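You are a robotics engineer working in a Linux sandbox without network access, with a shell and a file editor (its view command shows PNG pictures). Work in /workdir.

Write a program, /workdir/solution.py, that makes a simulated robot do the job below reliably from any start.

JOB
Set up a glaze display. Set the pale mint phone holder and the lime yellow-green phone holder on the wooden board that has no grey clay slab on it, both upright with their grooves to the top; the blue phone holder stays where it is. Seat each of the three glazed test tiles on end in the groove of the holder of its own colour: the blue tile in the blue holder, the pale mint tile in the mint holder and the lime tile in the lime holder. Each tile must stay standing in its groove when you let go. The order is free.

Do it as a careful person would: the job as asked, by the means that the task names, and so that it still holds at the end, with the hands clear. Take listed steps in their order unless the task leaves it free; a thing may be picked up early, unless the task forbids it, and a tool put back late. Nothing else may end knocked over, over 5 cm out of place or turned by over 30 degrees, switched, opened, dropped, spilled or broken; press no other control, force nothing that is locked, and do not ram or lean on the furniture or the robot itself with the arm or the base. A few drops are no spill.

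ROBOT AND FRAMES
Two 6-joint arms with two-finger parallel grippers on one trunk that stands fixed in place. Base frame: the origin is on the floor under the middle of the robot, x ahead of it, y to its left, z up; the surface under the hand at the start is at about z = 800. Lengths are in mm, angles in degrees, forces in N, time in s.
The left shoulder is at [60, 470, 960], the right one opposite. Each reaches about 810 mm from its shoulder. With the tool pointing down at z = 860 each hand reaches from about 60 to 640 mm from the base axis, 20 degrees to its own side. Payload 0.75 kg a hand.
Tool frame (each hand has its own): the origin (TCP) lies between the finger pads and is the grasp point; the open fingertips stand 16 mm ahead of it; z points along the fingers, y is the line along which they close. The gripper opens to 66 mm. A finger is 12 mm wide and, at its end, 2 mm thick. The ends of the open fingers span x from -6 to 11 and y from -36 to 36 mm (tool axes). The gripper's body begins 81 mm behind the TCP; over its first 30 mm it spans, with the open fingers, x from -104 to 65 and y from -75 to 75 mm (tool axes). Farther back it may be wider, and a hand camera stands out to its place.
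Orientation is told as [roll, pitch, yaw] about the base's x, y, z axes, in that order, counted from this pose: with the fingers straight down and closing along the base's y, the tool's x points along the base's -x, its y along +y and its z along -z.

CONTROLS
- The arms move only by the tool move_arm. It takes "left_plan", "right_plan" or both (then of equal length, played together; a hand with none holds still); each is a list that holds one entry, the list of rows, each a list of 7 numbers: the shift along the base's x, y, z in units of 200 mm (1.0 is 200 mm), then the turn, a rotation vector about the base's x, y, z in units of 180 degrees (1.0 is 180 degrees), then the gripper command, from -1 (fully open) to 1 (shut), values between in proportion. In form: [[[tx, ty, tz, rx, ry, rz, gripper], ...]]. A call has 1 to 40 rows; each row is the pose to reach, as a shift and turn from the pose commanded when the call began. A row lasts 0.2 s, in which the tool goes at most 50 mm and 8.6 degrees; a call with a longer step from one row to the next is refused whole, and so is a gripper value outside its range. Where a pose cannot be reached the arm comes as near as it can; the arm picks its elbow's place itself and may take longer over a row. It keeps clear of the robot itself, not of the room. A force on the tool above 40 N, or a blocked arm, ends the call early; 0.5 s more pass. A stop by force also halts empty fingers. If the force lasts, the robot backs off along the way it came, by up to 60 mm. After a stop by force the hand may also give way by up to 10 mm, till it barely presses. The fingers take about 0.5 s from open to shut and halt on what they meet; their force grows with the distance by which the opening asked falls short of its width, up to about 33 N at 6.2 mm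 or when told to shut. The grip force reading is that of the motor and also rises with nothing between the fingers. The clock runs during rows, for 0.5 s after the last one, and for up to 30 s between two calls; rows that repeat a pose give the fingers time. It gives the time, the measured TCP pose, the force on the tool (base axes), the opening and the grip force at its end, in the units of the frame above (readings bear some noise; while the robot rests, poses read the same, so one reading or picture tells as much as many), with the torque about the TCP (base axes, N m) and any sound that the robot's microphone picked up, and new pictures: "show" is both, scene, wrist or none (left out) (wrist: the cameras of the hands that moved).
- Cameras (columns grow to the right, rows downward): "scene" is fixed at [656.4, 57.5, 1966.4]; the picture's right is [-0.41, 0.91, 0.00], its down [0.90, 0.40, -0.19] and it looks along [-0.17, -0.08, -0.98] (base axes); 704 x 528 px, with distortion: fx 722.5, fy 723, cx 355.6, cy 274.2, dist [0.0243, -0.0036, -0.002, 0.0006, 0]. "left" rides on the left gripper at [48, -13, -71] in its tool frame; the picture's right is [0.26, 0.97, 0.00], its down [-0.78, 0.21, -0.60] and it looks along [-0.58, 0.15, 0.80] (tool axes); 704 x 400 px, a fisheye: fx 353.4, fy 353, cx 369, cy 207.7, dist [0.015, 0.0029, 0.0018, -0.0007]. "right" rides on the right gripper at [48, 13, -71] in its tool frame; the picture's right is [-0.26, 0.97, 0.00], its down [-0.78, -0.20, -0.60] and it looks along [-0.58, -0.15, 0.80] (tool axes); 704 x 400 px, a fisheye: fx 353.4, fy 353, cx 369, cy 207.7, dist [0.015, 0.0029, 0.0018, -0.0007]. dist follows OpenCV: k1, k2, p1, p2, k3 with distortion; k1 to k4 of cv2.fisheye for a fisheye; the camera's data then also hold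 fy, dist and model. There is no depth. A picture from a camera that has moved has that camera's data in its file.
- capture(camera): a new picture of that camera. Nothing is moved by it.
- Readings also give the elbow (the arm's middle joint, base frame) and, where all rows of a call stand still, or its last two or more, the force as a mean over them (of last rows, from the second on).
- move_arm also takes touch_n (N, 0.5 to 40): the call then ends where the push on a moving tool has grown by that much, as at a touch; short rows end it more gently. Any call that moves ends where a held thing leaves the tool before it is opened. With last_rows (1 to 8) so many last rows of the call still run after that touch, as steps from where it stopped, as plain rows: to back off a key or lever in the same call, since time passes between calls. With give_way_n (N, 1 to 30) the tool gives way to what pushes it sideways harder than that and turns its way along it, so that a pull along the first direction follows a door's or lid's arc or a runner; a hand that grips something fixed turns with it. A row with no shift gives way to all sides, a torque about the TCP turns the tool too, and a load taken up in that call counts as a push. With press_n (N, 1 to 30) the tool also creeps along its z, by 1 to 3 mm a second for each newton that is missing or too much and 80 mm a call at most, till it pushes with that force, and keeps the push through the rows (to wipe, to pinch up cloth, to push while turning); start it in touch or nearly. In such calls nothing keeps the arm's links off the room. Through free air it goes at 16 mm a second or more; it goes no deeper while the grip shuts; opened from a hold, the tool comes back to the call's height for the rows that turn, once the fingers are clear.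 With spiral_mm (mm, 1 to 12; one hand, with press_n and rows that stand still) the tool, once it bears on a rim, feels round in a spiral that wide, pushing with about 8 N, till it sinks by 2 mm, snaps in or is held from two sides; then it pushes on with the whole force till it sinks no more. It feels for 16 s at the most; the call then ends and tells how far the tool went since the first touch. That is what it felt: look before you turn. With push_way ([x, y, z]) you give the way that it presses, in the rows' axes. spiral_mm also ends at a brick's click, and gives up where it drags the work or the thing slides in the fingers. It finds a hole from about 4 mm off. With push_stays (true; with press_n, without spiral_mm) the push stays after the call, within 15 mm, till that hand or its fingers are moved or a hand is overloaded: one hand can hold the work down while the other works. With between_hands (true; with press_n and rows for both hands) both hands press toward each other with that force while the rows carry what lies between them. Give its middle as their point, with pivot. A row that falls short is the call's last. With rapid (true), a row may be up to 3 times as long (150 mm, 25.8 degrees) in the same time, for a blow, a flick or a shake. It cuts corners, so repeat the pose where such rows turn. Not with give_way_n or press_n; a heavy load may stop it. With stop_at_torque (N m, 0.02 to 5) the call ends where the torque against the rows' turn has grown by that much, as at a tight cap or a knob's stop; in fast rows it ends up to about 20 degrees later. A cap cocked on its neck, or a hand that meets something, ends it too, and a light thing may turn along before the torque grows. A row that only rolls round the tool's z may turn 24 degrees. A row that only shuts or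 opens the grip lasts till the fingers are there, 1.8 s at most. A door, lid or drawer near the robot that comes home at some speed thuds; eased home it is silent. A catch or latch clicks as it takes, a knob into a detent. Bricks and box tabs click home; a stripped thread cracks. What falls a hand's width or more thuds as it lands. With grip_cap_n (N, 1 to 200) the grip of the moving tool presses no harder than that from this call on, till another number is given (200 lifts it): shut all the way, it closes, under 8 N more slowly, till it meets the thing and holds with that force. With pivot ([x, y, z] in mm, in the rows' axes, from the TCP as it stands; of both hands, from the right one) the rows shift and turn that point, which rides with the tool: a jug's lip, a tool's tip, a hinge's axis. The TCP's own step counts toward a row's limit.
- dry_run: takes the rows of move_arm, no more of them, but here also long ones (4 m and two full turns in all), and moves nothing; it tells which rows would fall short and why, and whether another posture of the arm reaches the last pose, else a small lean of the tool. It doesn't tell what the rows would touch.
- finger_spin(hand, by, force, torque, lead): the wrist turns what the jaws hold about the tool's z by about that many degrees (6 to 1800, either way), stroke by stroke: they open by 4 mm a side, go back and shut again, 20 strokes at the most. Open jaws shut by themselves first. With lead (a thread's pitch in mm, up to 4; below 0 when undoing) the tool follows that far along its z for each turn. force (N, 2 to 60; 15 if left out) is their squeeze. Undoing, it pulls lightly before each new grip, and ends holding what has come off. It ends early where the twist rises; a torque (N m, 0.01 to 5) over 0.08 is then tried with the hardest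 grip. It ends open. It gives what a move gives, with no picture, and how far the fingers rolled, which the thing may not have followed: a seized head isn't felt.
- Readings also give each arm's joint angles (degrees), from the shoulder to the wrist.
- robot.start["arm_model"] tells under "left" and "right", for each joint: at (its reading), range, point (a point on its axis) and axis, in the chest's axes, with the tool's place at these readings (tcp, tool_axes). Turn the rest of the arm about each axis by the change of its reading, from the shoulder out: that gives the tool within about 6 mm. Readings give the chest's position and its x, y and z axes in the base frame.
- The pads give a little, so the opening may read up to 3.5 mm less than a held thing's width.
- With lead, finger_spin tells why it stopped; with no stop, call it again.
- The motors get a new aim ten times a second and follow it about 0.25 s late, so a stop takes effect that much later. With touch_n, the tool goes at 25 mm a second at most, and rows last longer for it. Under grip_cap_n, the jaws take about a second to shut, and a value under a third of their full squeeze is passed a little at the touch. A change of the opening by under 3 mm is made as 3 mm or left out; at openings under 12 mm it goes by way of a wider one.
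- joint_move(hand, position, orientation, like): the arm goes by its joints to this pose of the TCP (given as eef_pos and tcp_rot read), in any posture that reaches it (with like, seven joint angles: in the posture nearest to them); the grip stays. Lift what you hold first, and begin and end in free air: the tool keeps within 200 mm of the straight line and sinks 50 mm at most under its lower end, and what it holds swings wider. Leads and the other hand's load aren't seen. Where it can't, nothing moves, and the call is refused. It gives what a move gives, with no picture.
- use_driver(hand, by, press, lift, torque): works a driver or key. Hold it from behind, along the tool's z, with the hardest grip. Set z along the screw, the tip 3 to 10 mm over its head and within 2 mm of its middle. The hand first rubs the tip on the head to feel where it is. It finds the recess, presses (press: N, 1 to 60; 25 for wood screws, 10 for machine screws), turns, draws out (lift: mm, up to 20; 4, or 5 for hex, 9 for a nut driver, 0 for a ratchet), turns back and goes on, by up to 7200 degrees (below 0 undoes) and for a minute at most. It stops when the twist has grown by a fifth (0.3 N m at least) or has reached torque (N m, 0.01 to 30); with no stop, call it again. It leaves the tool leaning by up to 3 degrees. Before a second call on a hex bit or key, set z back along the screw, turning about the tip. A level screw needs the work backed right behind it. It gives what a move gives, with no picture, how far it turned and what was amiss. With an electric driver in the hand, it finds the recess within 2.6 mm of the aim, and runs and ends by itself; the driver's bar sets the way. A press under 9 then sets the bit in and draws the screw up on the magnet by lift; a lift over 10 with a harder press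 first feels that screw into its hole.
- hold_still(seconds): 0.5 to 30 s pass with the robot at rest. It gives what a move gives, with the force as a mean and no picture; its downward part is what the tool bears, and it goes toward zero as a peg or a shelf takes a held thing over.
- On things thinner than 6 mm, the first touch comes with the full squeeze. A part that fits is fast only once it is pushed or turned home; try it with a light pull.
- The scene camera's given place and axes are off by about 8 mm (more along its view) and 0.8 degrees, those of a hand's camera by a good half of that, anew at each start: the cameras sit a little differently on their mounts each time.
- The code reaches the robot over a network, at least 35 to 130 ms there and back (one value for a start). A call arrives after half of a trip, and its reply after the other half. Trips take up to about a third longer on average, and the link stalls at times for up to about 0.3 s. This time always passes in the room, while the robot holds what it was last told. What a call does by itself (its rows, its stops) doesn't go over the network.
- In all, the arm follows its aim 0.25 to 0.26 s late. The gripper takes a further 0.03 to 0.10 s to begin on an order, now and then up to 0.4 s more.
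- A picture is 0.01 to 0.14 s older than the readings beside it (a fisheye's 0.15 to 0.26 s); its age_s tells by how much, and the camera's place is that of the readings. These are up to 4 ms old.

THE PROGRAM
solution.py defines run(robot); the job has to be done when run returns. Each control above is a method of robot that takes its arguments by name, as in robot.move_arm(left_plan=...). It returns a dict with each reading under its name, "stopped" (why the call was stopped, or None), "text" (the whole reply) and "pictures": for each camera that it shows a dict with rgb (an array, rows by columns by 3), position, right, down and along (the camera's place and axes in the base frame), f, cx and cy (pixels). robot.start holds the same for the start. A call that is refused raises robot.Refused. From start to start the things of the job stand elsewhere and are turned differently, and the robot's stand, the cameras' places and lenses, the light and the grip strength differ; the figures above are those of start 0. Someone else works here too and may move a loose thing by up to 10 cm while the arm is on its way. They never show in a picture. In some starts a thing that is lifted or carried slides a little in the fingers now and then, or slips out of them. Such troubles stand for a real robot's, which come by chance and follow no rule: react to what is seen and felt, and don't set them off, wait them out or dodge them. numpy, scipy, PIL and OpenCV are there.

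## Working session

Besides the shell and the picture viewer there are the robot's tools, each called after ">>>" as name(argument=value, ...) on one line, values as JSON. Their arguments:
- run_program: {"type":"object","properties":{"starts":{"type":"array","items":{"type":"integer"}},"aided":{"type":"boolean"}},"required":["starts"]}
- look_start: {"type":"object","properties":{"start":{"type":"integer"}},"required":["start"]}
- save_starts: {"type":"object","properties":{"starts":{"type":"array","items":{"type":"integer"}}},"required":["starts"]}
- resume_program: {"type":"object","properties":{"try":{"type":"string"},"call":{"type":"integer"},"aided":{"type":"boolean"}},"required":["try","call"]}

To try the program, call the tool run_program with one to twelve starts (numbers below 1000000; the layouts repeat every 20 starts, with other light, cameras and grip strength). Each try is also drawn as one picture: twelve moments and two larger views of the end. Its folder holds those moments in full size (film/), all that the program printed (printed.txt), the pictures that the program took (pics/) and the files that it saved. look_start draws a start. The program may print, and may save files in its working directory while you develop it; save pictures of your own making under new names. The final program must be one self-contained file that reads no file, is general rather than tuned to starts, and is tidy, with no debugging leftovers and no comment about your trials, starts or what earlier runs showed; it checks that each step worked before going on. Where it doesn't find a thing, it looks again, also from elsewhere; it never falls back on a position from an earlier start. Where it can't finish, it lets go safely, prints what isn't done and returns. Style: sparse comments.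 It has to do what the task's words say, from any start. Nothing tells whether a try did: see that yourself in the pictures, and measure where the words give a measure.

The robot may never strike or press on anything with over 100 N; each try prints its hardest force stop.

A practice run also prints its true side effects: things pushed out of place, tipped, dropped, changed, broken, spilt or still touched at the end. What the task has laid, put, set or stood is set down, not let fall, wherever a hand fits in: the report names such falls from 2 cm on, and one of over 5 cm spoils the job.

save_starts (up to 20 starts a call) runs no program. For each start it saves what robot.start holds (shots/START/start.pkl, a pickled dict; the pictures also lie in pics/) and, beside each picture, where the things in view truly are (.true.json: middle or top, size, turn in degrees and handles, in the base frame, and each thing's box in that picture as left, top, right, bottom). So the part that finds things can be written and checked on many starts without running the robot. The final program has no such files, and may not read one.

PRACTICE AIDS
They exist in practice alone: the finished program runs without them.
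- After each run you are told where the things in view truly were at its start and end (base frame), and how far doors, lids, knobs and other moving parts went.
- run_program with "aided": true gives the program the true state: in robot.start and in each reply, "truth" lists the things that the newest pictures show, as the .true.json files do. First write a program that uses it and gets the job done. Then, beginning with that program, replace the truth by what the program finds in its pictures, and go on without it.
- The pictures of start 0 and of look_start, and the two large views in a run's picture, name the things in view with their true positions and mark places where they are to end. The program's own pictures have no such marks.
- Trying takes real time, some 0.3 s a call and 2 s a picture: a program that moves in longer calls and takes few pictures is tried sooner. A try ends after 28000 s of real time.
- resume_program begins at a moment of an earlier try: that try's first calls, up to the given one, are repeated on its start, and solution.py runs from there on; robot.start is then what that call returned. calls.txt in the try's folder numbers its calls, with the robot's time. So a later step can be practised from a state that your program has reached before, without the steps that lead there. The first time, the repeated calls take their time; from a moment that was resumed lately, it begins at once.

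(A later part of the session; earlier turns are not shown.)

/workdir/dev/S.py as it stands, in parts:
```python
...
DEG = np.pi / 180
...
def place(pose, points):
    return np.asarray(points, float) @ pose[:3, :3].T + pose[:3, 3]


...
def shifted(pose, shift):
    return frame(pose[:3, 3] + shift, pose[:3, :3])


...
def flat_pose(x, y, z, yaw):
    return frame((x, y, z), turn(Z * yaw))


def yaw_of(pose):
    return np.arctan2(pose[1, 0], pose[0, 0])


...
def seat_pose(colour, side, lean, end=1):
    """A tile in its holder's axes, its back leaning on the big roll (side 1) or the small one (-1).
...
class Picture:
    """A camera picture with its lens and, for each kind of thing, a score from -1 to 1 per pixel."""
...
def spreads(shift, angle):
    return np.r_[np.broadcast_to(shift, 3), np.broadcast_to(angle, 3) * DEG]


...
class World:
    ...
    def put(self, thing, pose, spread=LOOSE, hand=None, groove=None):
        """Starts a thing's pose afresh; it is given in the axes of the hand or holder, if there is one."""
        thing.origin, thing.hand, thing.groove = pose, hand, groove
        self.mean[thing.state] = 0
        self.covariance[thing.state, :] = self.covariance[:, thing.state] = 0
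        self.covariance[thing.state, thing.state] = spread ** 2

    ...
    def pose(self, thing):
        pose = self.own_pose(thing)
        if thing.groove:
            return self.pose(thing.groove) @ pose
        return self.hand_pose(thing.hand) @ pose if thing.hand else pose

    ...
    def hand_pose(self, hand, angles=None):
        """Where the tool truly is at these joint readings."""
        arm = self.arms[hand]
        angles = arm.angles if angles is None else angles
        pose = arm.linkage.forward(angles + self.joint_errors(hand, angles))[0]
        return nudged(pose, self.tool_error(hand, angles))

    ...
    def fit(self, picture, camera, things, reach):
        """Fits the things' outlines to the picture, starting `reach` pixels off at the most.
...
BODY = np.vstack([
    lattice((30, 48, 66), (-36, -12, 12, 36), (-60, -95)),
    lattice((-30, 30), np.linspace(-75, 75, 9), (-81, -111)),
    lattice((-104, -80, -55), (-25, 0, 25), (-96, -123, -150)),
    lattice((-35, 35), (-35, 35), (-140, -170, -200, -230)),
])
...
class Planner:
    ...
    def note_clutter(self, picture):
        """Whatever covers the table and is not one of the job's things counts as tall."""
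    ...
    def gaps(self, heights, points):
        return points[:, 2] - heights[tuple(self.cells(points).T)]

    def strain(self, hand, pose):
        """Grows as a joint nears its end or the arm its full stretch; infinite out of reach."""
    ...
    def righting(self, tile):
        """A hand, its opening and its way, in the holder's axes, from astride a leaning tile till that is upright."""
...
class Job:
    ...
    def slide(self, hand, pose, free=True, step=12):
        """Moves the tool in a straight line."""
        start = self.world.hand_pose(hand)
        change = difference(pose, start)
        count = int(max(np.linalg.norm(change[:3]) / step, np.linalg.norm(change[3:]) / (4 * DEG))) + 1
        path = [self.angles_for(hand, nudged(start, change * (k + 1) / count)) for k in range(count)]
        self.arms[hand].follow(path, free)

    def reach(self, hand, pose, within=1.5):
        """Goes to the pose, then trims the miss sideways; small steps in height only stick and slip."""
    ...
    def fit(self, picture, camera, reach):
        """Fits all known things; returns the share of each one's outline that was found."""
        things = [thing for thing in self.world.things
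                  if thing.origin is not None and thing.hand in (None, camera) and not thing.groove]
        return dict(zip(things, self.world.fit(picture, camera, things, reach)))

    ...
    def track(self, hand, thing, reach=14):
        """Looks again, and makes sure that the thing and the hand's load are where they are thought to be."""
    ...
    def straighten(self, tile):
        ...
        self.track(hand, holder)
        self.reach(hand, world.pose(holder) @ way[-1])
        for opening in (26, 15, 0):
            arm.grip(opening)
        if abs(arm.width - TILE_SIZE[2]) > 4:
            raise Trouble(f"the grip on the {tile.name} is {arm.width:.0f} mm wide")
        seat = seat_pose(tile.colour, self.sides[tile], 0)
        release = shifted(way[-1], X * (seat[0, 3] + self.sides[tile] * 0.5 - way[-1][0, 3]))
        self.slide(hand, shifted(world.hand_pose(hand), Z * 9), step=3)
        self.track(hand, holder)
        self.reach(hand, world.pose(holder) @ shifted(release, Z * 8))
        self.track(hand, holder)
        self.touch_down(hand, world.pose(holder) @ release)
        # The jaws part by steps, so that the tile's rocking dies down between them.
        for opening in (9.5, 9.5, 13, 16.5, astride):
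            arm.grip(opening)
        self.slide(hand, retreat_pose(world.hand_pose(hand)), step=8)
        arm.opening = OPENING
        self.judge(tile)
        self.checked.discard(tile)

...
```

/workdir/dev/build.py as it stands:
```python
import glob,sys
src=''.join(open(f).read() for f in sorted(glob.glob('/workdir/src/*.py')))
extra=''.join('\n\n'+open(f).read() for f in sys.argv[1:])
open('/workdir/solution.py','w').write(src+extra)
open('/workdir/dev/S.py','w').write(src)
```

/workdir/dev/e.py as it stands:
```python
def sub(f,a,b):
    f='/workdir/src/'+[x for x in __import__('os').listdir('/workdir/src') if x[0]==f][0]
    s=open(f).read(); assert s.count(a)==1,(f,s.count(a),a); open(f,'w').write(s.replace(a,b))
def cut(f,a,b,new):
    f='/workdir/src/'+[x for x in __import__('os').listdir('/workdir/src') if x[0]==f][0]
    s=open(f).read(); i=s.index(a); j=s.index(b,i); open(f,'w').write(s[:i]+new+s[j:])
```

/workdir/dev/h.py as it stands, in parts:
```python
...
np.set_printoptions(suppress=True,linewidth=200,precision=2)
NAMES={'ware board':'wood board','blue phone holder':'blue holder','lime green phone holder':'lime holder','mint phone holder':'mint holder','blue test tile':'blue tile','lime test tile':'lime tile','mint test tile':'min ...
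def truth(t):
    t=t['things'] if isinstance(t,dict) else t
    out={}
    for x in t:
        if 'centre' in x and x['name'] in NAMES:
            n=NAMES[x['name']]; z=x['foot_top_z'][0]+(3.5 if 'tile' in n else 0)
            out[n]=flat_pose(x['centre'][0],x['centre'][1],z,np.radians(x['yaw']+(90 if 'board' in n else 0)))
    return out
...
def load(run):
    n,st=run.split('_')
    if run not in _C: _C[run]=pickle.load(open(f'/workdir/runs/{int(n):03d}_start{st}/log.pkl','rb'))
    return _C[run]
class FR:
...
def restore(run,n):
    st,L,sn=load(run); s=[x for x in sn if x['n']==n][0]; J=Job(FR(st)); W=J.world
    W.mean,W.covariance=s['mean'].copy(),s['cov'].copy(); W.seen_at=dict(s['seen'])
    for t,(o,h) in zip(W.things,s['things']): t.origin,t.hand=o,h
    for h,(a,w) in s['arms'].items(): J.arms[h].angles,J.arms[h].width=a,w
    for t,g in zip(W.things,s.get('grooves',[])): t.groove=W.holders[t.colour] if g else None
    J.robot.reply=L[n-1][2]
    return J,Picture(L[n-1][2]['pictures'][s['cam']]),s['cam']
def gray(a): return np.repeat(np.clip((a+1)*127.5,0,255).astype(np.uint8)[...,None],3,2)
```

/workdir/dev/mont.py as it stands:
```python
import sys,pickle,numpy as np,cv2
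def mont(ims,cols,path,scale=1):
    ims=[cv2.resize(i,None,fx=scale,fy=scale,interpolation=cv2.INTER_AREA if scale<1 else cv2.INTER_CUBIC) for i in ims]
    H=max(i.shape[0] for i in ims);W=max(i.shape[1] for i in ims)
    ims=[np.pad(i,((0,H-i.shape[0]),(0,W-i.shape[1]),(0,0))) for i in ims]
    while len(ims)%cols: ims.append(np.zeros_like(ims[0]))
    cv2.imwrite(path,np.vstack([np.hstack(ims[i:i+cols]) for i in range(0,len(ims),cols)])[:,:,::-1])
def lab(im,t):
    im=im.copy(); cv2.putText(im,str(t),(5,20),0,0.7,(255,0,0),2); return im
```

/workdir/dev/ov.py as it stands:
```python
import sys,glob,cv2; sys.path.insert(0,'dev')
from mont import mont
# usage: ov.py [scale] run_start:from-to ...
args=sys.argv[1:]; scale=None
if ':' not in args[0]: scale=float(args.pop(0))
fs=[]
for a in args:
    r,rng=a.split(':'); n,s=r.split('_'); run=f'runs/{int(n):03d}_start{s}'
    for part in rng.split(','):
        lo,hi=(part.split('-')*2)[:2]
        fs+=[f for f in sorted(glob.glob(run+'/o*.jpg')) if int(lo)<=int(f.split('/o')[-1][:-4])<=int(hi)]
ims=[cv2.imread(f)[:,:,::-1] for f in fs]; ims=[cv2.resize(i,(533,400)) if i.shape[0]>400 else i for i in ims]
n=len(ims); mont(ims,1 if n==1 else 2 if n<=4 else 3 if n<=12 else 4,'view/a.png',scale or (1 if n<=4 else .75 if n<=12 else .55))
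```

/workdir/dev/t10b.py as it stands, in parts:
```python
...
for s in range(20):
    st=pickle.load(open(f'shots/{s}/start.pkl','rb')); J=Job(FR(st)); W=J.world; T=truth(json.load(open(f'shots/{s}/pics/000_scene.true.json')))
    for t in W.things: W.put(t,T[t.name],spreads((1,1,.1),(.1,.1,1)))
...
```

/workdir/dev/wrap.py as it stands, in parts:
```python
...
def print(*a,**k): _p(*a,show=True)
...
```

>>> run_program(starts=[7], aided=true)

```text
start 7: the program ran to its end; ended at 2952 s after 1308 calls; force stops 0; side effects: none; picture: runs/022_start7/film.png
truly, at the start (base frame, mm): mint phone holder middle [567.0, 202.0, 820.0], turned 176.0 degrees; ware board top [550.0, 0.0, 812.0], turned -90.0 degrees; lime green phone holder middle [591.0, -271.0, 820.0], turned 141.0 degrees; blue test tile middle [357.0, -60.0, 803.0], turned 173.0 degrees; blue phone holder groove top [550.0, 0.0, 817.0], turned -90.0 degrees; mint test tile middle [342.0, 153.0, 803.0], turned 77.0 degrees; mint phone holder groove top [559.0, 203.0, 806.0], turned 176.0 degrees; lime test tile middle [410.0, -352.0, 803.0], turned 90.0 degrees; lime green phone holder groove top [586.0, -267.0, 805.0], turned 141.0 degrees; needle tool middle [450.0, 784.0, 805.0], turned -90.0 degrees; clay lump middle [637.0, 798.0, 821.0]; clay slab middle [620.0, 530.0, 815.0]; blue phone holder middle [550.0, 5.0, 830.0], turned -90.0 degrees; ware board middle [550.0, 0.0, 806.0], turned -90.0 degrees; slab board middle [665.0, 530.0, 806.0], turned -90.0 degrees
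truly, at the end (base frame, mm): mint phone holder middle [498.0, 95.0, 832.0], turned 178.0 degrees; ware board top [550.0, 0.0, 812.0], turned -90.0 degrees; lime green phone holder middle [493.0, -94.0, 832.0], turned 180.0 degrees; blue test tile middle [547.0, 3.0, 855.0], turned 90.0 degrees; blue phone holder groove top [550.0, -3.0, 817.0], turned -89.0 degrees; mint test tile middle [494.0, 90.0, 856.0], turned -23.0 degrees; mint phone holder groove top [490.0, 95.0, 818.0], turned 178.0 degrees; lime test tile middle [502.0, -65.0, 857.0], turned -132.0 degrees; lime green phone holder groove top [486.0, -94.0, 817.0], turned 180.0 degrees; clay slab middle [620.0, 530.0, 815.0]; bisque phone holder middle [600.0, -499.0, 818.0], turned -10.0 degrees; kiln power switch middle [617.0, -895.0, 961.0], turned to -12.0 degrees (shut -12.0, open 12.0); slab board middle [665.0, 530.0, 806.0], turned -90.0 degrees; phone charging pad middle [680.0, -665.0, 805.0], turned -90.0 degrees
truly, parts that move: banding wheel turns from 0 (shut) to 360 (open) degrees: 0 at the start, 0 to 0 on the way, 0 at the end; kiln power switch turns from -12 (shut) to 12 (open) degrees: -12 at the start, -12 to -12 on the way, -12 at the end; kiln door latch turns from 0 (shut) to 90 (open) degrees: -0 at the start, -0 to -0 on the way, -0 at the end
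toppled mint 1
  [743] judge mint tile lean 28 at [-4.5  2. ] true [31]
== straighten mint tile call 748
  [774] judge mint tile lean 3 at [2.3 6. ] true [0]
  S mint 31@-5 H[495, 95]/178 -> 0@4 H[495, 96]/178
toppled blue 1
  [793] judge blue tile lean 32 at [-9.2  4. ] true [28]
== straighten blue tile call 797
  S blue ? -> 0@7 H[550, 0]/-90
[812] the blue holder is not where it should be
== examine blue holder call 819
  [831] judge blue tile lean 0 at [7. 4.] true [0]
toppled lime 1
  [848] judge lime tile lean 30 at [-5.2 -4. ] true [28]
== straighten lime tile call 851
  [878] judge lime tile lean 0 at [ 2.5 -4. ] true [0]
  S lime 28@-5 H[495, -94]/179 -> 0@1 H[494, -93]/179
toppled lime 1
  [894] judge lime tile lean 26 at [-5.1 -4. ] true [28]
== straighten lime tile call 897
  [925] judge lime tile lean 0 at [ 2.5 -6. ] true [0]
  S lime 28@-6 H[494, -93]/179 -> 0@2 H[494, -94]/179
toppled mint -1
[955] the mint tile was not seen in its groove
[976] the mint tile was not seen in its groove
  [985] judge mint tile lean 44 at [27.6  6. ] true [-43]
== straighten mint tile call 990
  [1017] judge mint tile lean 0 at [4.5 6. ] true [0]
  S mint -43@28 H[495, 96]/178 -> 0@4 H[498, 95]/178
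toppled blue -1
  [1036] judge blue tile lean 41 at [22.2  2. ] true [-40]
== straighten blue tile call 1040
  S blue ? -> 0@1 H[550, 2]/-89
[1058] the blue holder is not where it should be
== examine blue holder call 1065
  [1077] judge blue tile lean 3 at [-1.3 -2. ] true [5]
toppled lime -1
[1099] the lime tile was not seen in its groove
[1111] the lime tile was not seen in its groove
[1123] the lime tile was not seen in its groove
[1135] the lime tile was not seen in its groove
[1147] the lime tile was not seen in its groove
[1159] the lime tile was not seen in its groove
[1171] the lime tile was not seen in its groove
[1183] the lime tile was not seen in its groove
[1195] the lime tile was not seen in its groove
[1207] the lime tile was not seen in its groove
[1219] the lime tile was not seen in its groove
[1231] the lime tile was not seen in its groove
[1243] the lime tile was not seen in its groove
[1255] the lime tile was not seen in its groove
[1267] the lime tile was not seen in its groove
[1279] the lime tile was not seen in its groove
[1291] the lime tile was not seen in its groove
[1303] the lime tile was not seen in its groove
Not done: the lime tile does not stand in its groove
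cpu 175 calls 1308 final tilts [('blue', 85), ('mint', 90), ('lime', 60)]
```

```bash
cd /workdir && grep -v "^toppled\|judge\|== str" runs/022_start7/printed.txt | head -40 | cut -c1-170; python dev/ov.py 22_7:797-815,1050-1060,1080-1100
```

```text
  [92] release blue tile est lean -0.4 at [ 3.5  0.8 42.2] true lean -1 at [3. 1.] 817.0
  S blue ? -> 0@7 H[550, 5]/-90
[117] the blue holder is not where it should be
== examine blue holder call 124
  S blue ? -> 0@10 H[550, 4]/-90
[157] the blue holder is not where it should be
== examine blue holder call 164
  S blue ? -> -1@8 H[550, 3]/-89
[195] the blue holder is not where it should be
== examine blue holder call 202
  S blue ? -> 0@9 H[550, 3]/-89
[233] the blue holder is not where it should be
== examine blue holder call 240
  [280] release lime tile est lean -0.1 at [ 3.6 -2.4 42.7] true lean 0 at [ 5.  -1.9] 817.0
  [316] release mint tile est lean -0.3 at [ 5.2  1.7 42. ] true lean 0 at [5. 2.] 818.0
  S mint 31@-6 H[494, 96]/-180 -> 0@5 H[494, 96]/180
  S blue ? -> 0@5 H[550, 3]/-89
[411] the blue holder is not where it should be
== examine blue holder call 418
  S blue ? -> -1@8 H[550, 3]/-89
[449] the blue holder is not where it should be
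== examine blue holder call 456
  S mint 31@-6 H[494, 96]/180 -> 0@4 H[494, 96]/179
  S blue ? -> 0@7 H[550, 3]/-89
[558] the blue holder is not where it should be
== examine blue holder call 565
  S mint 31@-6 H[494, 96]/179 -> 0@4 H[495, 95]/178
  S blue ? -> 0@9 H[550, 2]/-89
[667] the blue holder is not where it should be
== examine blue holder call 674
  S blue ? -> 0@8 H[550, 0]/-90
[705] the blue holder is not where it should be
== examine blue holder call 712
  S mint 31@-5 H[495, 95]/178 -> 0@4 H[495, 96]/178
  S blue ? -> 0@7 H[550, 0]/-90
[812] the blue holder is not where it should be
== examine blue holder call 819
  S lime 28@-5 H[495, -94]/179 -> 0@1 H[494, -93]/179
  S lime 28@-6 H[494, -93]/179 -> 0@2 H[494, -94]/179
[955] the mint tile was not seen in its groove
```

View /workdir/view/a.png

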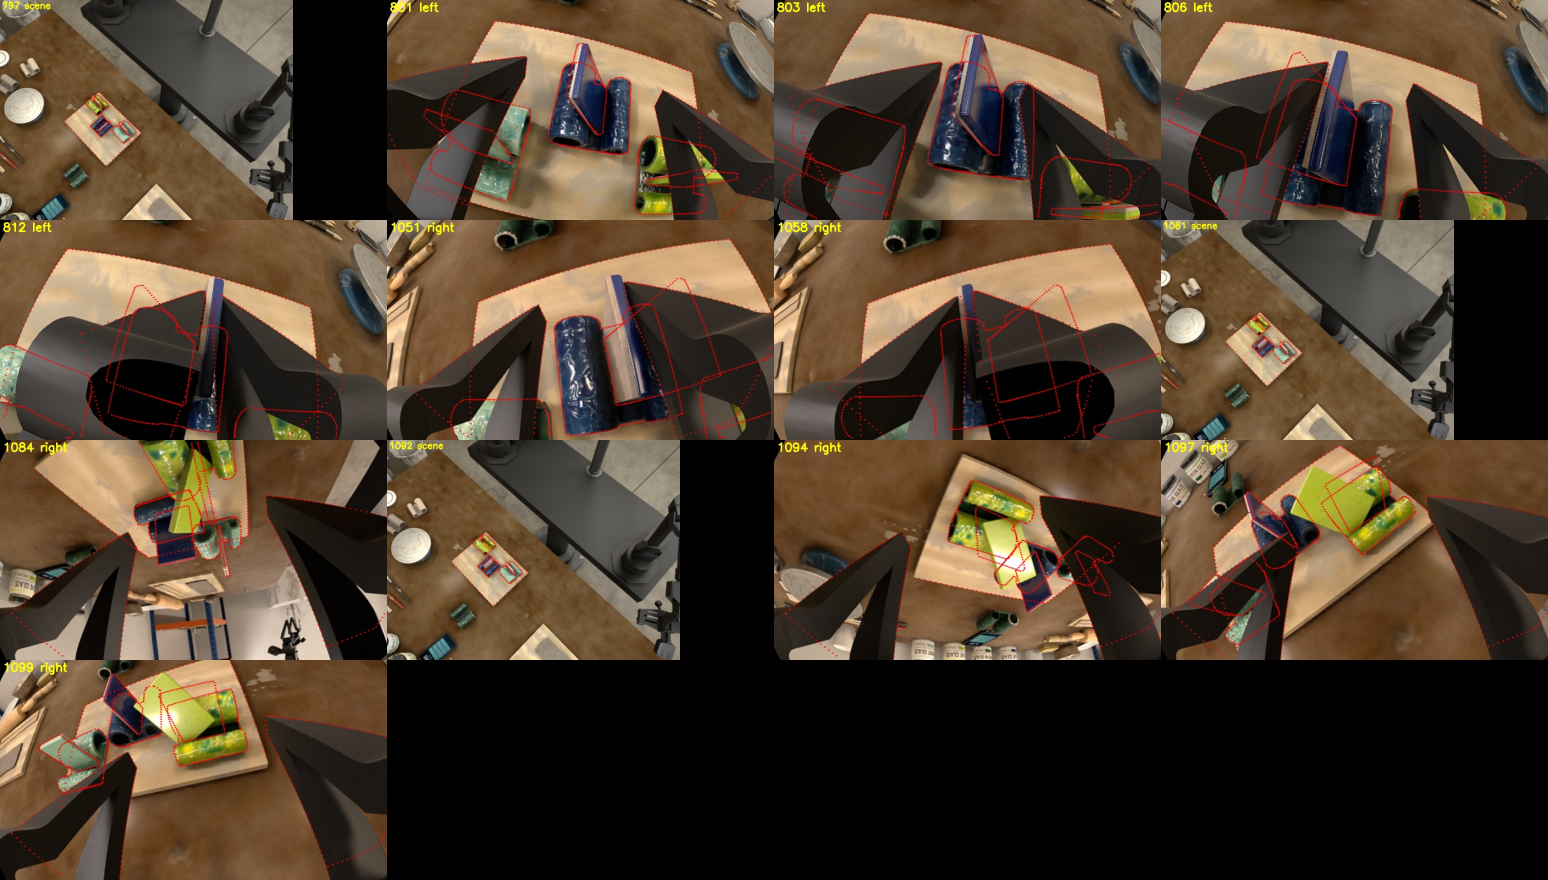

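```bash
cd /workdir/dev && python - <<'E'
from e import *
sub('f','''        self.slide(hand, shifted(world.hand_pose(hand), Z * 9), step=3)
        self.track(hand, holder)
        self.reach(hand, world.pose(holder) @ shifted(release, Z * 8))
        self.track(hand, holder)
''','''        self.slide(hand, shifted(world.hand_pose(hand), Z * 9), step=3)
        self.reach(hand, world.pose(holder) @ shifted(release, Z * 8))
''')
E
sed -i "s/^_K=\[0\]; _PLAN=.*/_K=[0]; _PLAN=[(c,1) for r in range(4) for c in ('blue','mint')]+[('blue',-1),('blue',1)]/" top.py
cd /workdir && python dev/build.py dev/wrap.py dev/top.py
```

```text
(no output)
```

>>> run_program(starts=[9,4], aided=true)

```text
start 9: the program ran to its end; ended at 1388 s after 623 calls; force stops 0; side effects: none; picture: runs/023_start9/film.png
truly, at the start (base frame, mm): mint phone holder middle [633.0, 247.0, 820.0], turned 28.0 degrees; ware board top [500.0, 0.0, 812.0], turned -90.0 degrees; lime green phone holder middle [504.0, -387.0, 820.0], turned 123.0 degrees; blue test tile middle [266.0, 46.0, 803.0], turned 175.0 degrees; blue phone holder groove top [500.0, 0.0, 817.0], turned -90.0 degrees; mint test tile middle [266.0, 197.0, 803.0], turned -150.0 degrees; mint phone holder groove top [640.0, 251.0, 806.0], turned 28.0 degrees; lime test tile middle [263.0, -262.0, 803.0], turned -114.0 degrees; lime green phone holder groove top [500.0, -381.0, 805.0], turned 123.0 degrees; needle tool middle [400.0, 784.0, 805.0], turned -90.0 degrees; clay lump middle [587.0, 798.0, 821.0]; clay slab middle [570.0, 530.0, 815.0]; blue phone holder middle [500.0, 5.0, 830.0], turned -90.0 degrees; wooden pottery rib middle [680.0, 879.0, 802.0], turned -15.0 degrees; ware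 board middle [500.0, 0.0, 806.0], turned -90.0 degrees; slab board middle [615.0, 530.0, 806.0], turned -90.0 degrees
truly, at the end (base frame, mm): mint phone holder middle [446.0, 94.0, 832.0], turned 87.0 degrees; ware board top [500.0, 0.0, 812.0], turned -90.0 degrees; lime green phone holder middle [441.0, -98.0, 832.0], turned 179.0 degrees; blue test tile middle [513.0, 10.0, 855.0], turned -89.0 degrees; blue phone holder groove top [501.0, 2.0, 817.0], turned -89.0 degrees; mint test tile middle [452.0, 97.0, 856.0], turned 56.0 degrees; mint phone holder groove top [447.0, 102.0, 818.0], turned 87.0 degrees; lime test tile middle [437.0, -98.0, 855.0], turned 151.0 degrees; lime green phone holder groove top [435.0, -98.0, 817.0], turned 179.0 degrees; bisque phone holder middle [550.0, -499.0, 818.0], turned -10.0 degrees; clay slab middle [570.0, 530.0, 815.0]; kiln power switch middle [567.0, -895.0, 961.0], turned to -12.0 degrees (shut -12.0, open 12.0); clay lump middle [587.0, 798.0, 821.0]; phone charging pad middle [630.0, -665.0, 805.0], turned -90.0 degrees; slab board middle [615.0, 530.0, 806.0], turned -90.0 degrees; slab guide stick middle [680.0, 522.0, 815.0], turned -90.0 degrees
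truly, parts that move: kiln power switch turns from -12 (shut) to 12 (open) degrees: -12 at the start, -12 to -12 on the way, -12 at the end; banding wheel turns from 0 (shut) to 360 (open) degrees: 0 at the start, 0 to 0 on the way, 0 at the end; phone side button slides from 0 (shut) to 1 (open) mm: -0 at the start, -0 to -0 on the way, -0 at the end; kiln door latch turns from 0 (shut) to 90 (open) degrees: -0 at the start, -0 to -0 on the way, -0 at the end
== lay blue tile call 84
  [123] release blue tile est lean -0.3 at [ 2.3  0.5 40.3] true lean 0 at [2. 1.] 818.0
  [130] judge blue tile lean 0 at [ 3. -2.] true [0]
== lay lime tile call 144
  [182] release lime tile est lean -0.3 at [ 3.9  0.2 42.4] true lean 0 at [4.  0.1] 817.0
  [189] judge lime tile lean 0 at [4.5 0. ] true [0]
  [218] release mint tile est lean -0.2 at [ 4.3 -0.4 42.6] true lean 1 at [ 3. -1.] 818.0
  [225] judge mint tile lean 0 at [4.5 0. ] true [0]
toppled blue 1
  [243] judge blue tile lean 26 at [-8.5  0. ] true [28]
== straighten blue tile call 246
  [275] judge blue tile lean 0 at [5. 0.] true [0]
  S blue ? -> 0@1 H[500, 5]/-90
toppled mint 1
  [289] judge mint tile lean 32 at [-4.6  0. ] true [31]
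== straighten mint tile call 292
  [316] judge mint tile lean 6 at [ 1.1 -2. ] true [3]
  S mint 31@-6 H[445, 95]/90 -> 3@2 H[446, 95]/90
toppled blue 1
  [334] judge blue tile lean 6 at [-2.5  4. ] true [9]
toppled mint 1
  [348] judge mint tile lean 32 at [-4.6 -2. ] true [31]
== straighten mint tile call 351
  [375] judge mint tile lean 3 at [ 2.3 -4. ] true [0]
  S mint 31@-5 H[446, 95]/90 -> 0@4 H[446, 94]/89
toppled blue 1
  [393] judge blue tile lean 26 at [-8.5  4. ] true [28]
== straighten blue tile call 396
  [426] judge blue tile lean 0 at [3. 6.] true [0]
  S blue ? -> 0@2 H[500, 6]/-90
toppled mint 1
  [440] judge mint tile lean 32 at [-4.6 -2. ] true [31]
== straighten mint tile call 443
  [466] judge mint tile lean 3 at [ 2.3 -4. ] true [0]
  S mint 31@-5 H[446, 94]/89 -> 0@4 H[446, 94]/88
toppled blue 1
  [484] judge blue tile lean 26 at [-8.5  6. ] true [28]
== straighten blue tile call 487
  [516] judge blue tile lean 0 at [7. 8.] true [0]
  S blue ? -> 0@3 H[500, 6]/-89
toppled mint 1
  [530] judge mint tile lean 32 at [-4.6 -4. ] true [31]
== straighten mint tile call 533
  [557] judge mint tile lean 3 at [ 2.3 -6. ] true [0]
  S mint 31@-5 H[446, 94]/88 -> 0@3 H[446, 94]/87
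toppled blue -1
  [573] judge blue tile lean 44 at [21.9 10. ] true [-40]
== straighten blue tile call 576
  [604] judge blue tile lean 0 at [ 3. 10.] true [0]
  S blue ? -> 0@1 H[501, 7]/-89
toppled blue 1
  [620] judge blue tile lean 6 at [-2.5 12. ] true [8]
The display is set up.
cpu 83 calls 623 final tilts [('blue', 82), ('mint', 90), ('lime', 90)]

start 4: the program ran to its end; ended at 509 s after 266 calls; force stops 0; side effects: none; picture: runs/023_start4/film.png
truly, at the start (base frame, mm): mint phone holder middle [619.0, 225.0, 820.0], turned 97.0 degrees; ware board top [550.0, 0.0, 812.0], turned -90.0 degrees; lime green phone holder middle [604.0, -280.0, 820.0], turned 159.0 degrees; blue test tile middle [317.0, 0.0, 803.0], turned 77.0 degrees; blue phone holder groove top [550.0, 0.0, 817.0], turned -90.0 degrees; mint test tile middle [494.0, 346.0, 803.0], turned 10.0 degrees; mint phone holder groove top [618.0, 233.0, 806.0], turned 97.0 degrees; lime test tile middle [346.0, -354.0, 803.0], turned -146.0 degrees; lime green phone holder groove top [598.0, -278.0, 805.0], turned 159.0 degrees; needle tool middle [450.0, 784.0, 805.0], turned -90.0 degrees; clay lump middle [637.0, 798.0, 821.0]; blue phone holder middle [550.0, 5.0, 830.0], turned -90.0 degrees; ware board middle [550.0, 0.0, 806.0], turned -90.0 degrees; clay slab middle [620.0, 530.0, 815.0]; slab board middle [665.0, 530.0, 806.0], turned -90.0 degrees
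truly, at the end (base frame, mm): mint phone holder middle [494.0, 95.0, 832.0], turned 90.0 degrees; ware board top [550.0, 0.0, 812.0], turned -90.0 degrees; lime green phone holder middle [496.0, -96.0, 832.0], turned 178.0 degrees; blue test tile middle [548.0, -16.0, 848.0], turned -90.0 degrees; blue phone holder groove top [550.0, 0.0, 817.0], turned -90.0 degrees; mint test tile middle [495.0, 101.0, 856.0], turned 49.0 degrees; mint phone holder groove top [494.0, 104.0, 818.0], turned 90.0 degrees; lime test tile middle [493.0, -117.0, 855.0], turned -12.0 degrees; lime green phone holder groove top [489.0, -96.0, 817.0], turned 178.0 degrees; bisque phone holder middle [600.0, -499.0, 818.0], turned -10.0 degrees; clay slab middle [620.0, 530.0, 815.0]; kiln power switch middle [617.0, -895.0, 961.0], turned to -12.0 degrees (shut -12.0, open 12.0); phone charging pad middle [680.0, -665.0, 805.0], turned -90.0 degrees; slab board middle [665.0, 530.0, 806.0], turned -90.0 degrees
truly, parts that move: banding wheel turns from 0 (shut) to 360 (open) degrees: 0 at the start, 0 to 0 on the way, 0 at the end; kiln power switch turns from -12 (shut) to 12 (open) degrees: -12 at the start, -12 to -12 on the way, -12 at the end
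call 229
  S blue ? -> ?
[229] no way to stand the blue tile up
== straighten blue tile call 230
  S blue ? -> ?
[230] no way to stand the blue tile up
== straighten blue tile call 231
  S blue ? -> ?
[231] no way to stand the blue tile up
== straighten blue tile call 232
  S blue ? -> ?
[232] no way to stand the blue tile up
== straighten blue tile call 233
  S blue ? -> ?
[233] no way to stand the blue tile up
== straighten blue tile call 234
  S blue ? -> ?
[234] no way to stand the blue tile up
== straighten blue tile call 235
  S blue ? -> ?
[235] no way to stand the blue tile up
== straighten blue tile call 236
  S blue ? -> ?
[236] no way to stand the blue tile up
== straighten blue tile call 237
  S blue ? -> ?
[237] no way to stand the blue tile up
== straighten blue tile call 238
  S blue ? -> ?
[238] no way to stand the blue tile up
== straighten blue tile call 239
  S blue ? -> ?
[239] no way to stand the blue tile up
[240] no way to take the blue tile and set it in place
[241] no way to take the blue tile and set it in place
[242] no way to take the blue tile and set it in place
[243] no way to take the blue tile and set it in place
[244] no way to take the blue tile and set it in place
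[245] no way to take the blue tile and set it in place
[246] no way to take the blue tile and set it in place
[247] no way to take the blue tile and set it in place
[248] no way to take the blue tile and set it in place
[249] no way to take the blue tile and set it in place
[250] no way to take the blue tile and set it in place
[251] no way to take the blue tile and set it in place
[252] no way to take the blue tile and set it in place
[253] no way to take the blue tile and set it in place
[254] no way to take the blue tile and set it in place
[255] no way to take the blue tile and set it in place
[256] no way to take the blue tile and set it in place
[257] no way to take the blue tile and set it in place
[258] no way to take the blue tile and set it in place
[259] no way to take the blue tile and set it in place
[260] no way to take the blue tile and set it in place
[261] no way to take the blue tile and set it in place
[262] no way to take the blue tile and set it in place
[263] no way to take the blue tile and set it in place
[264] no way to take the blue tile and set it in place
[265] no way to take the blue tile and set it in place
Not done: the blue tile does not stand in its groove
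cpu 102 calls 266 final tilts [('blue', 50), ('mint', 90), ('lime', 90)]
```

```bash
cd /workdir && head -40 runs/023_start4/printed.txt | cut -c1-170; grep -n "plan\|^==" runs/023_start4/log.txt | head -60 | cut -c1-170
```

```text
  [99] release blue tile est lean -0.3 at [ 7.5 -2.  43.1] true lean 0 at [ 7. -2.] 817.0
  [105] judge blue tile lean 0 at [ 7. -4.] true [0]
== lay lime tile call 119
  [157] release lime tile est lean -0.5 at [ 2.2 -1.8 42.2] true lean 0 at [ 3.1 -1.9] 817.0
  [164] judge lime tile lean 0 at [ 2.5 -2. ] true [0]
  [191] release mint tile est lean -0.1 at [ 5.2 -0.4 42.5] true lean 0 at [ 5. -1.] 818.0
  [198] judge mint tile lean 0 at [6.5 0. ] true [0]
toppled blue 1
  [217] judge blue tile lean 44 at [21.9 -4. ] true [40]
== straighten blue tile call 221
  S blue ? -> ?
[221] no way to stand the blue tile up
== straighten blue tile call 222
  S blue ? -> ?
[222] no way to stand the blue tile up
== straighten blue tile call 223
  S blue ? -> ?
[223] no way to stand the blue tile up
== straighten blue tile call 224
  S blue ? -> ?
[224] no way to stand the blue tile up
== straighten blue tile call 225
  S blue ? -> ?
[225] no way to stand the blue tile up
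== straighten blue tile call 226
  S blue ? -> ?
[226] no way to stand the blue tile up
== straighten blue tile call 227
  S blue ? -> ?
[227] no way to stand the blue tile up
== straighten blue tile call 228
  S blue ? -> ?
[228] no way to stand the blue tile up
== straighten blue tile call 229
  S blue ? -> ?
[229] no way to stand the blue tile up
== straighten blue tile call 230
  S blue ? -> ?
[230] no way to stand the blue tile up
== straighten blue tile call 231
1:== survey call 2
3:== calibrate right call 3
9:== survey call 7
12:== calibrate left call 12
17:== survey call 16
20:== set_holder mint holder call 21
21:   plan mint holder left cost 3.34 tool z [0.47, 0.05, -0.88] goal [494.4  95.5 811.2]
26:   plan mint holder left cost 4.27 tool z [0.47, 0.05, -0.88] goal [493.7  95.4 811.2]
37:== lay mint holder call 32
50:== survey call 41
53:== set_holder lime holder call 46
54:   plan lime holder right cost 3.40 tool z [0.44, -0.16, -0.88] goal [492.2 -97.9 812.6]
59:   plan lime holder right cost 5.62 tool z [0.17, 0.44, -0.88] goal [492.8 -97.7 812.6]
64:   plan lime holder right cost 5.59 tool z [0.17, 0.44, -0.88] goal [494.3 -98.5 812.6]
75:== lay lime holder call 60
87:== survey call 70
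90:== seat_tile blue tile call 73
91:   plan blue tile left cost 7.38 tool z [-0.12, -0.55, -0.83] goal [552.6  -6.3 854.5]
97:   plan blue tile left cost 7.41 tool z [-0.13, -0.54, -0.83] goal [552.4  -6.5 854.5]
145:== survey call 105
148:== seat_tile lime tile call 109
149:   plan lime tile right cost 4.77 tool z [0.0, 0.01, -1.0] goal [ 360.6 -360.   803.5]
154:   plan lime tile right cost 4.74 tool z [-0.0, -0.0, -1.0] goal [ 360.4 -360.   803.5]
165:== lay lime tile call 119
176:== survey call 128
179:== seat_tile lime tile call 131
180:   plan lime tile right cost 0.75 tool z [0.28, -0.49, -0.83] goal [494.4 -97.7 854.7]
185:   plan lime tile right cost 0.75 tool z [0.28, -0.49, -0.83] goal [494.4 -97.7 854.7]
227:== survey call 164
230:== seat_tile mint tile call 167
231:   plan mint tile left cost 1.40 tool z [0.66, 0.11, -0.74] goal [493.9  97.9 855.2]
236:   plan mint tile left cost 1.50 tool z [0.66, 0.11, -0.74] goal [494.4  98.  855.3]
278:== survey call 198
288:== survey call 209
295:== survey call 217
298:== straighten blue tile call 221
301:== recover call 221
302:== survey call 221
304:== straighten blue tile call 222
307:== recover call 222
308:== survey call 222
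310:== straighten blue tile call 223
313:== recover call 223
314:== survey call 223
316:== straighten blue tile call 224
319:== recover call 224
320:== survey call 224
322:== straighten blue tile call 225
325:== recover call 225
326:== survey call 225
328:== straighten blue tile call 226
331:== recover call 226
332:== survey call 226
334:== straighten blue tile call 227
337:== recover call 227
338:== survey call 227
340:== straighten blue tile call 228
343:== recover call 228
344:== survey call 228
346:== straighten blue tile call 229
```

View /workdir/runs/023_start4/film.png

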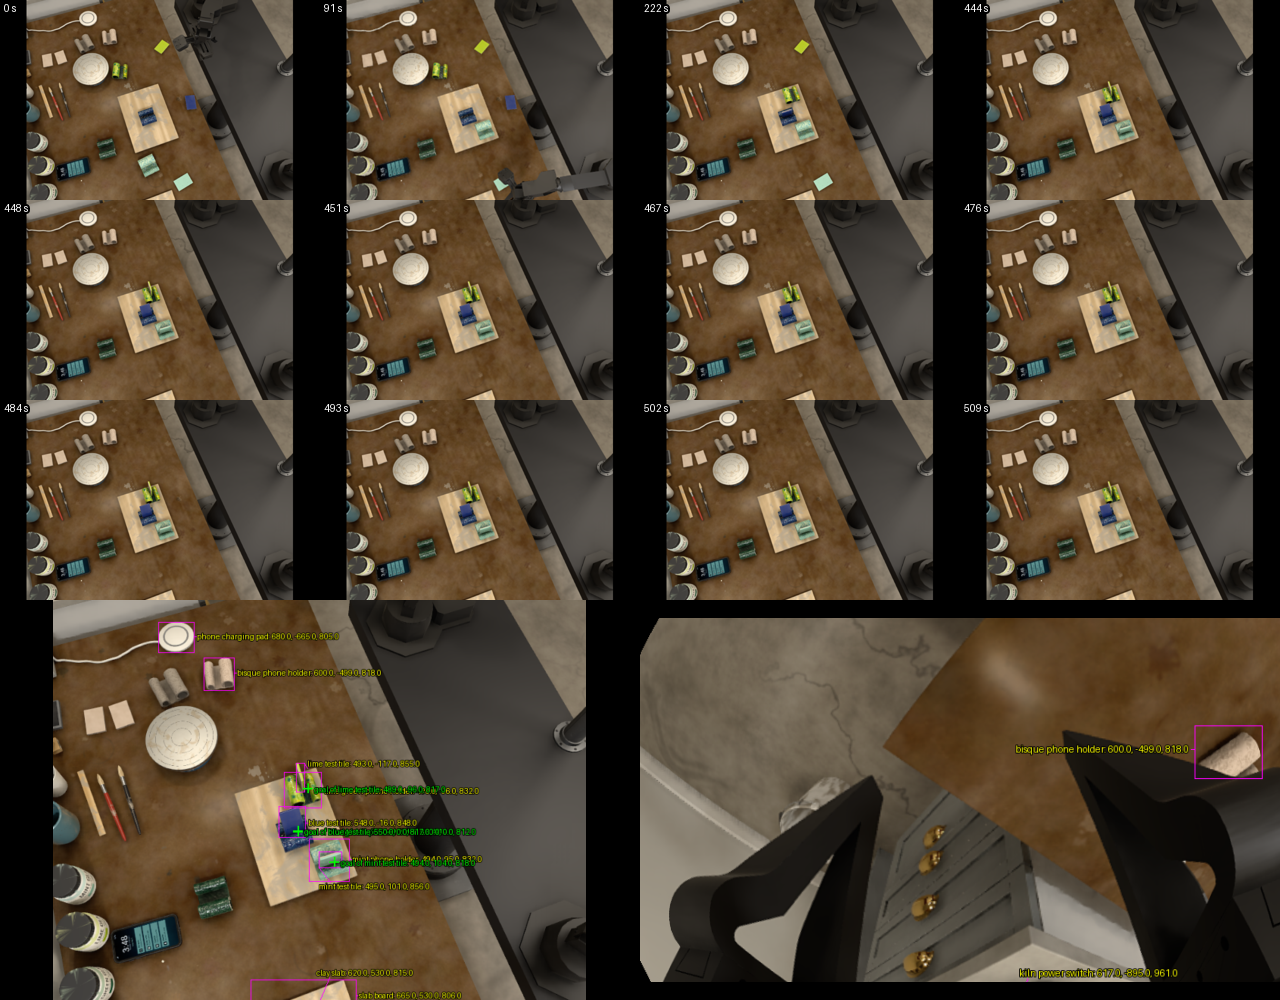

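```bash
cd /workdir && cat > dev/t10.py <<'E'
from h import *
seen=set()
for s in range(20):
    st=pickle.load(open(f'shots/{s}/start.pkl','rb')); J=Job(FR(st)); W=J.world; T=truth(json.load(open(f'shots/{s}/pics/000_scene.true.json')))
    key=tuple(T['wood board'][:2,3].round())
    if key in seen: continue
    seen.add(key)
    for t in W.things: W.put(t,T[t.name],spreads((1,1,.1),(.1,.1,1)))
    pic=Picture(st['pictures']['scene']); J.fit(pic,'scene',25); J.planner.note_clutter(pic)
    B=W.pose(W.board)
    for yaws in ((180,180),(90,270),(270,90)):
        W.put(W.holders['mint'],B@flat_pose(-56,97,12,yaws[0]*DEG)); W.put(W.holders['lime'],B@flat_pose(-56,-97,12,yaws[1]*DEG))
        for t in W.tiles.values(): W.put(t,T[t.name])
        out=[]
        for rnd in range(2):
          for c,t in W.tiles.items():
            if rnd and c=='mint': continue
            for side,l in((1,30),(-1,42)):
                W.put(t,seat_pose(c,side,l*DEG),groove=W.holders[c])
                try: h,o,w=J.planner.righting(t); out.append(f'{c[0]}{side}{h[0]}{o}')
                except Trouble: out.append(f'{c[0]}{side} NONE')
            W.put(t,seat_pose(c,1,0),groove=W.holders[c])
          out.append('||')
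        print(s,key,yaws,' '.join(out))
E
python dev/t10.py | sed 's/np.float64//g'
```

```text
0 ((500.0), (-50.0)) (180, 180) b1r40 b-1r40 l1r40 l-1r40 m1l40 m-1l40 || b1r40 b-1r40 l1r40 l-1r40 ||
0 ((500.0), (-50.0)) (90, 270) b1r40 b-1r40 l1r40 l-1r40 m1l40 m-1l40 || b1r40 b-1r40 l1r40 l-1r40 ||
0 ((500.0), (-50.0)) (270, 90) b1r40 b-1r40 l1r40 l-1r40 m1l40 m-1l40 || b1r40 b-1r40 l1r40 l-1r40 ||
1 ((500.0), (0.0)) (180, 180) b1l40 b-1r40 l1r40 l-1r40 m1l40 m-1l40 || b1l40 b-1r40 l1r40 l-1r40 ||
1 ((500.0), (0.0)) (90, 270) b1l40 b-1r40 l1r40 l-1r40 m1l40 m-1l40 || b1l40 b-1r40 l1r40 l-1r40 ||
1 ((500.0), (0.0)) (270, 90) b1l40 b-1r40 l1r40 l-1r40 m1l40 m-1l40 || b1l40 b-1r40 l1r40 l-1r40 ||
4 ((550.0), (0.0)) (180, 180) b1l40 b-1r40 l1r40 l-1r40 m1l40 m-1l40 || b1l40 b-1r40 l1r40 l-1r40 ||
4 ((550.0), (0.0)) (90, 270) b1l40 b-1r40 l1r40 l-1r40 m1l40 m-1l40 || b1l40 b-1r40 l1r40 l-1r40 ||
4 ((550.0), (0.0)) (270, 90) b1l40 b-1r40 l1r40 l-1r40 m1l40 m-1l40 || b1l40 b-1r40 l1r40 l-1r40 ||
5 ((550.0), (50.0)) (180, 180) b1l40 b-1l40 l1r40 l-1r40 m1l40 m-1l40 || b1l40 b-1l40 l1r40 l-1r40 ||
5 ((550.0), (50.0)) (90, 270) b1l40 b-1l40 l1r40 l-1r40 m1l40 m-1l40 || b1l40 b-1l40 l1r40 l-1r40 ||
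5 ((550.0), (50.0)) (270, 90) b1l40 b-1l40 l1r40 l-1r40 m1l40 m-1l40 || b1l40 b-1l40 l1r40 l-1r40 ||
12 ((550.0), (-50.0)) (180, 180) b1r40 b-1r40 l1r40 l-1r40 m1l40 m-1l40 || b1r40 b-1r40 l1r40 l-1r40 ||
12 ((550.0), (-50.0)) (90, 270) b1r40 b-1r40 l1r40 l-1r40 m1l40 m-1l40 || b1r40 b-1r40 l1r40 l-1r40 ||
12 ((550.0), (-50.0)) (270, 90) b1r40 b-1r40 l1r40 l-1r40 m1l40 m-1l40 || b1r40 b-1r40 l1r40 l-1r40 ||
17 ((500.0), (50.0)) (180, 180) b1l40 b-1l40 l1r40 l-1r40 m1l40 m-1l40 || b1l40 b-1l40 l1r40 l-1r40 ||
17 ((500.0), (50.0)) (90, 270) b1l40 b-1l40 l1r40 l-1r40 m1l40 m-1l40 || b1l40 b-1l40 l1r40 l-1r40 ||
17 ((500.0), (50.0)) (270, 90) b1l40 b-1l40 l1r40 l-1r40 m1l40 m-1l40 || b1l40 b-1l40 l1r40 l-1r40 ||
```

```bash
cd /workdir && cat > dev/q4.py <<'E'
from h import *
J,pic,cam=restore(sys.argv[1],int(sys.argv[2])); W=J.world; t=W.tiles['blue']; P=J.planner
for x in W.things: print(x.name,W.pose(x)[:3,3],round(yaw_of(W.pose(x))/DEG))
oc=P.cost
def cost(hand,poses,f,h):
    c=oc(hand,poses,f,h)
    st=[P.strain(hand,p) for p in poses]
    if max(st)<np.inf: print(hand,poses[1][:3,2],'c %.1f'%c,np.array(st),[(round(P.gaps(h,place(p,BODY)).min()),round(P.gaps(h,place(p,f)).min())) for p in poses])
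    return c
P.cost=cost
try: print(P.righting(t)[:2])
except Trouble as e: print(e)
E
python dev/q4.py 23_4 221
```

```text
wood board [550.79  -1.53 799.98] 0
blue holder [551.72   4.52 812.5 ] -90
lime holder [495.57 -96.79 812.79] 179
mint holder [494.39  94.54 811.43] 90
blue tile [547.95 -17.25 848.52] 90
lime tile [492.91 -95.22 853.8 ] 67
mint tile [494.58 101.2  856.4 ] -134
right [ 0.76 -0.01 -0.65] c inf [0.19 0.5  1.27 0.58] [(100, 47), (0, -9), (72, 31), (118, 64)]
right [ 0.86 -0.01 -0.51] c inf [0.18 0.44 0.86 0.41] [(72, 37), (-11, -20), (57, 33), (96, 58)]
right [ 0.86 -0.01 -0.51] c inf [0.17 0.42 0.78 0.37] [(83, 50), (29, -16), (50, 33), (76, 58)]
right [ 0.76 -0.01 -0.65] c inf [0.21 0.46 1.07 0.5 ] [(116, 41), (54, -11), (69, 31), (107, 64)]
right [ 0.76 -0.01 -0.65] c inf [0.18 0.46 1.27 0.58] [(100, 59), (0, -9), (72, 31), (118, 64)]
right [ 0.86 -0.01 -0.51] c inf [0.17 0.42 0.86 0.41] [(72, 46), (-11, -20), (57, 33), (96, 58)]
right [ 0.86 -0.01 -0.51] c inf [0.17 0.4  0.78 0.37] [(83, 50), (29, -16), (50, 33), (76, 58)]
right [ 0.76 -0.01 -0.65] c inf [0.2  0.43 1.07 0.5 ] [(116, 41), (54, -11), (69, 31), (107, 64)]
no way to stand the blue tile up
```

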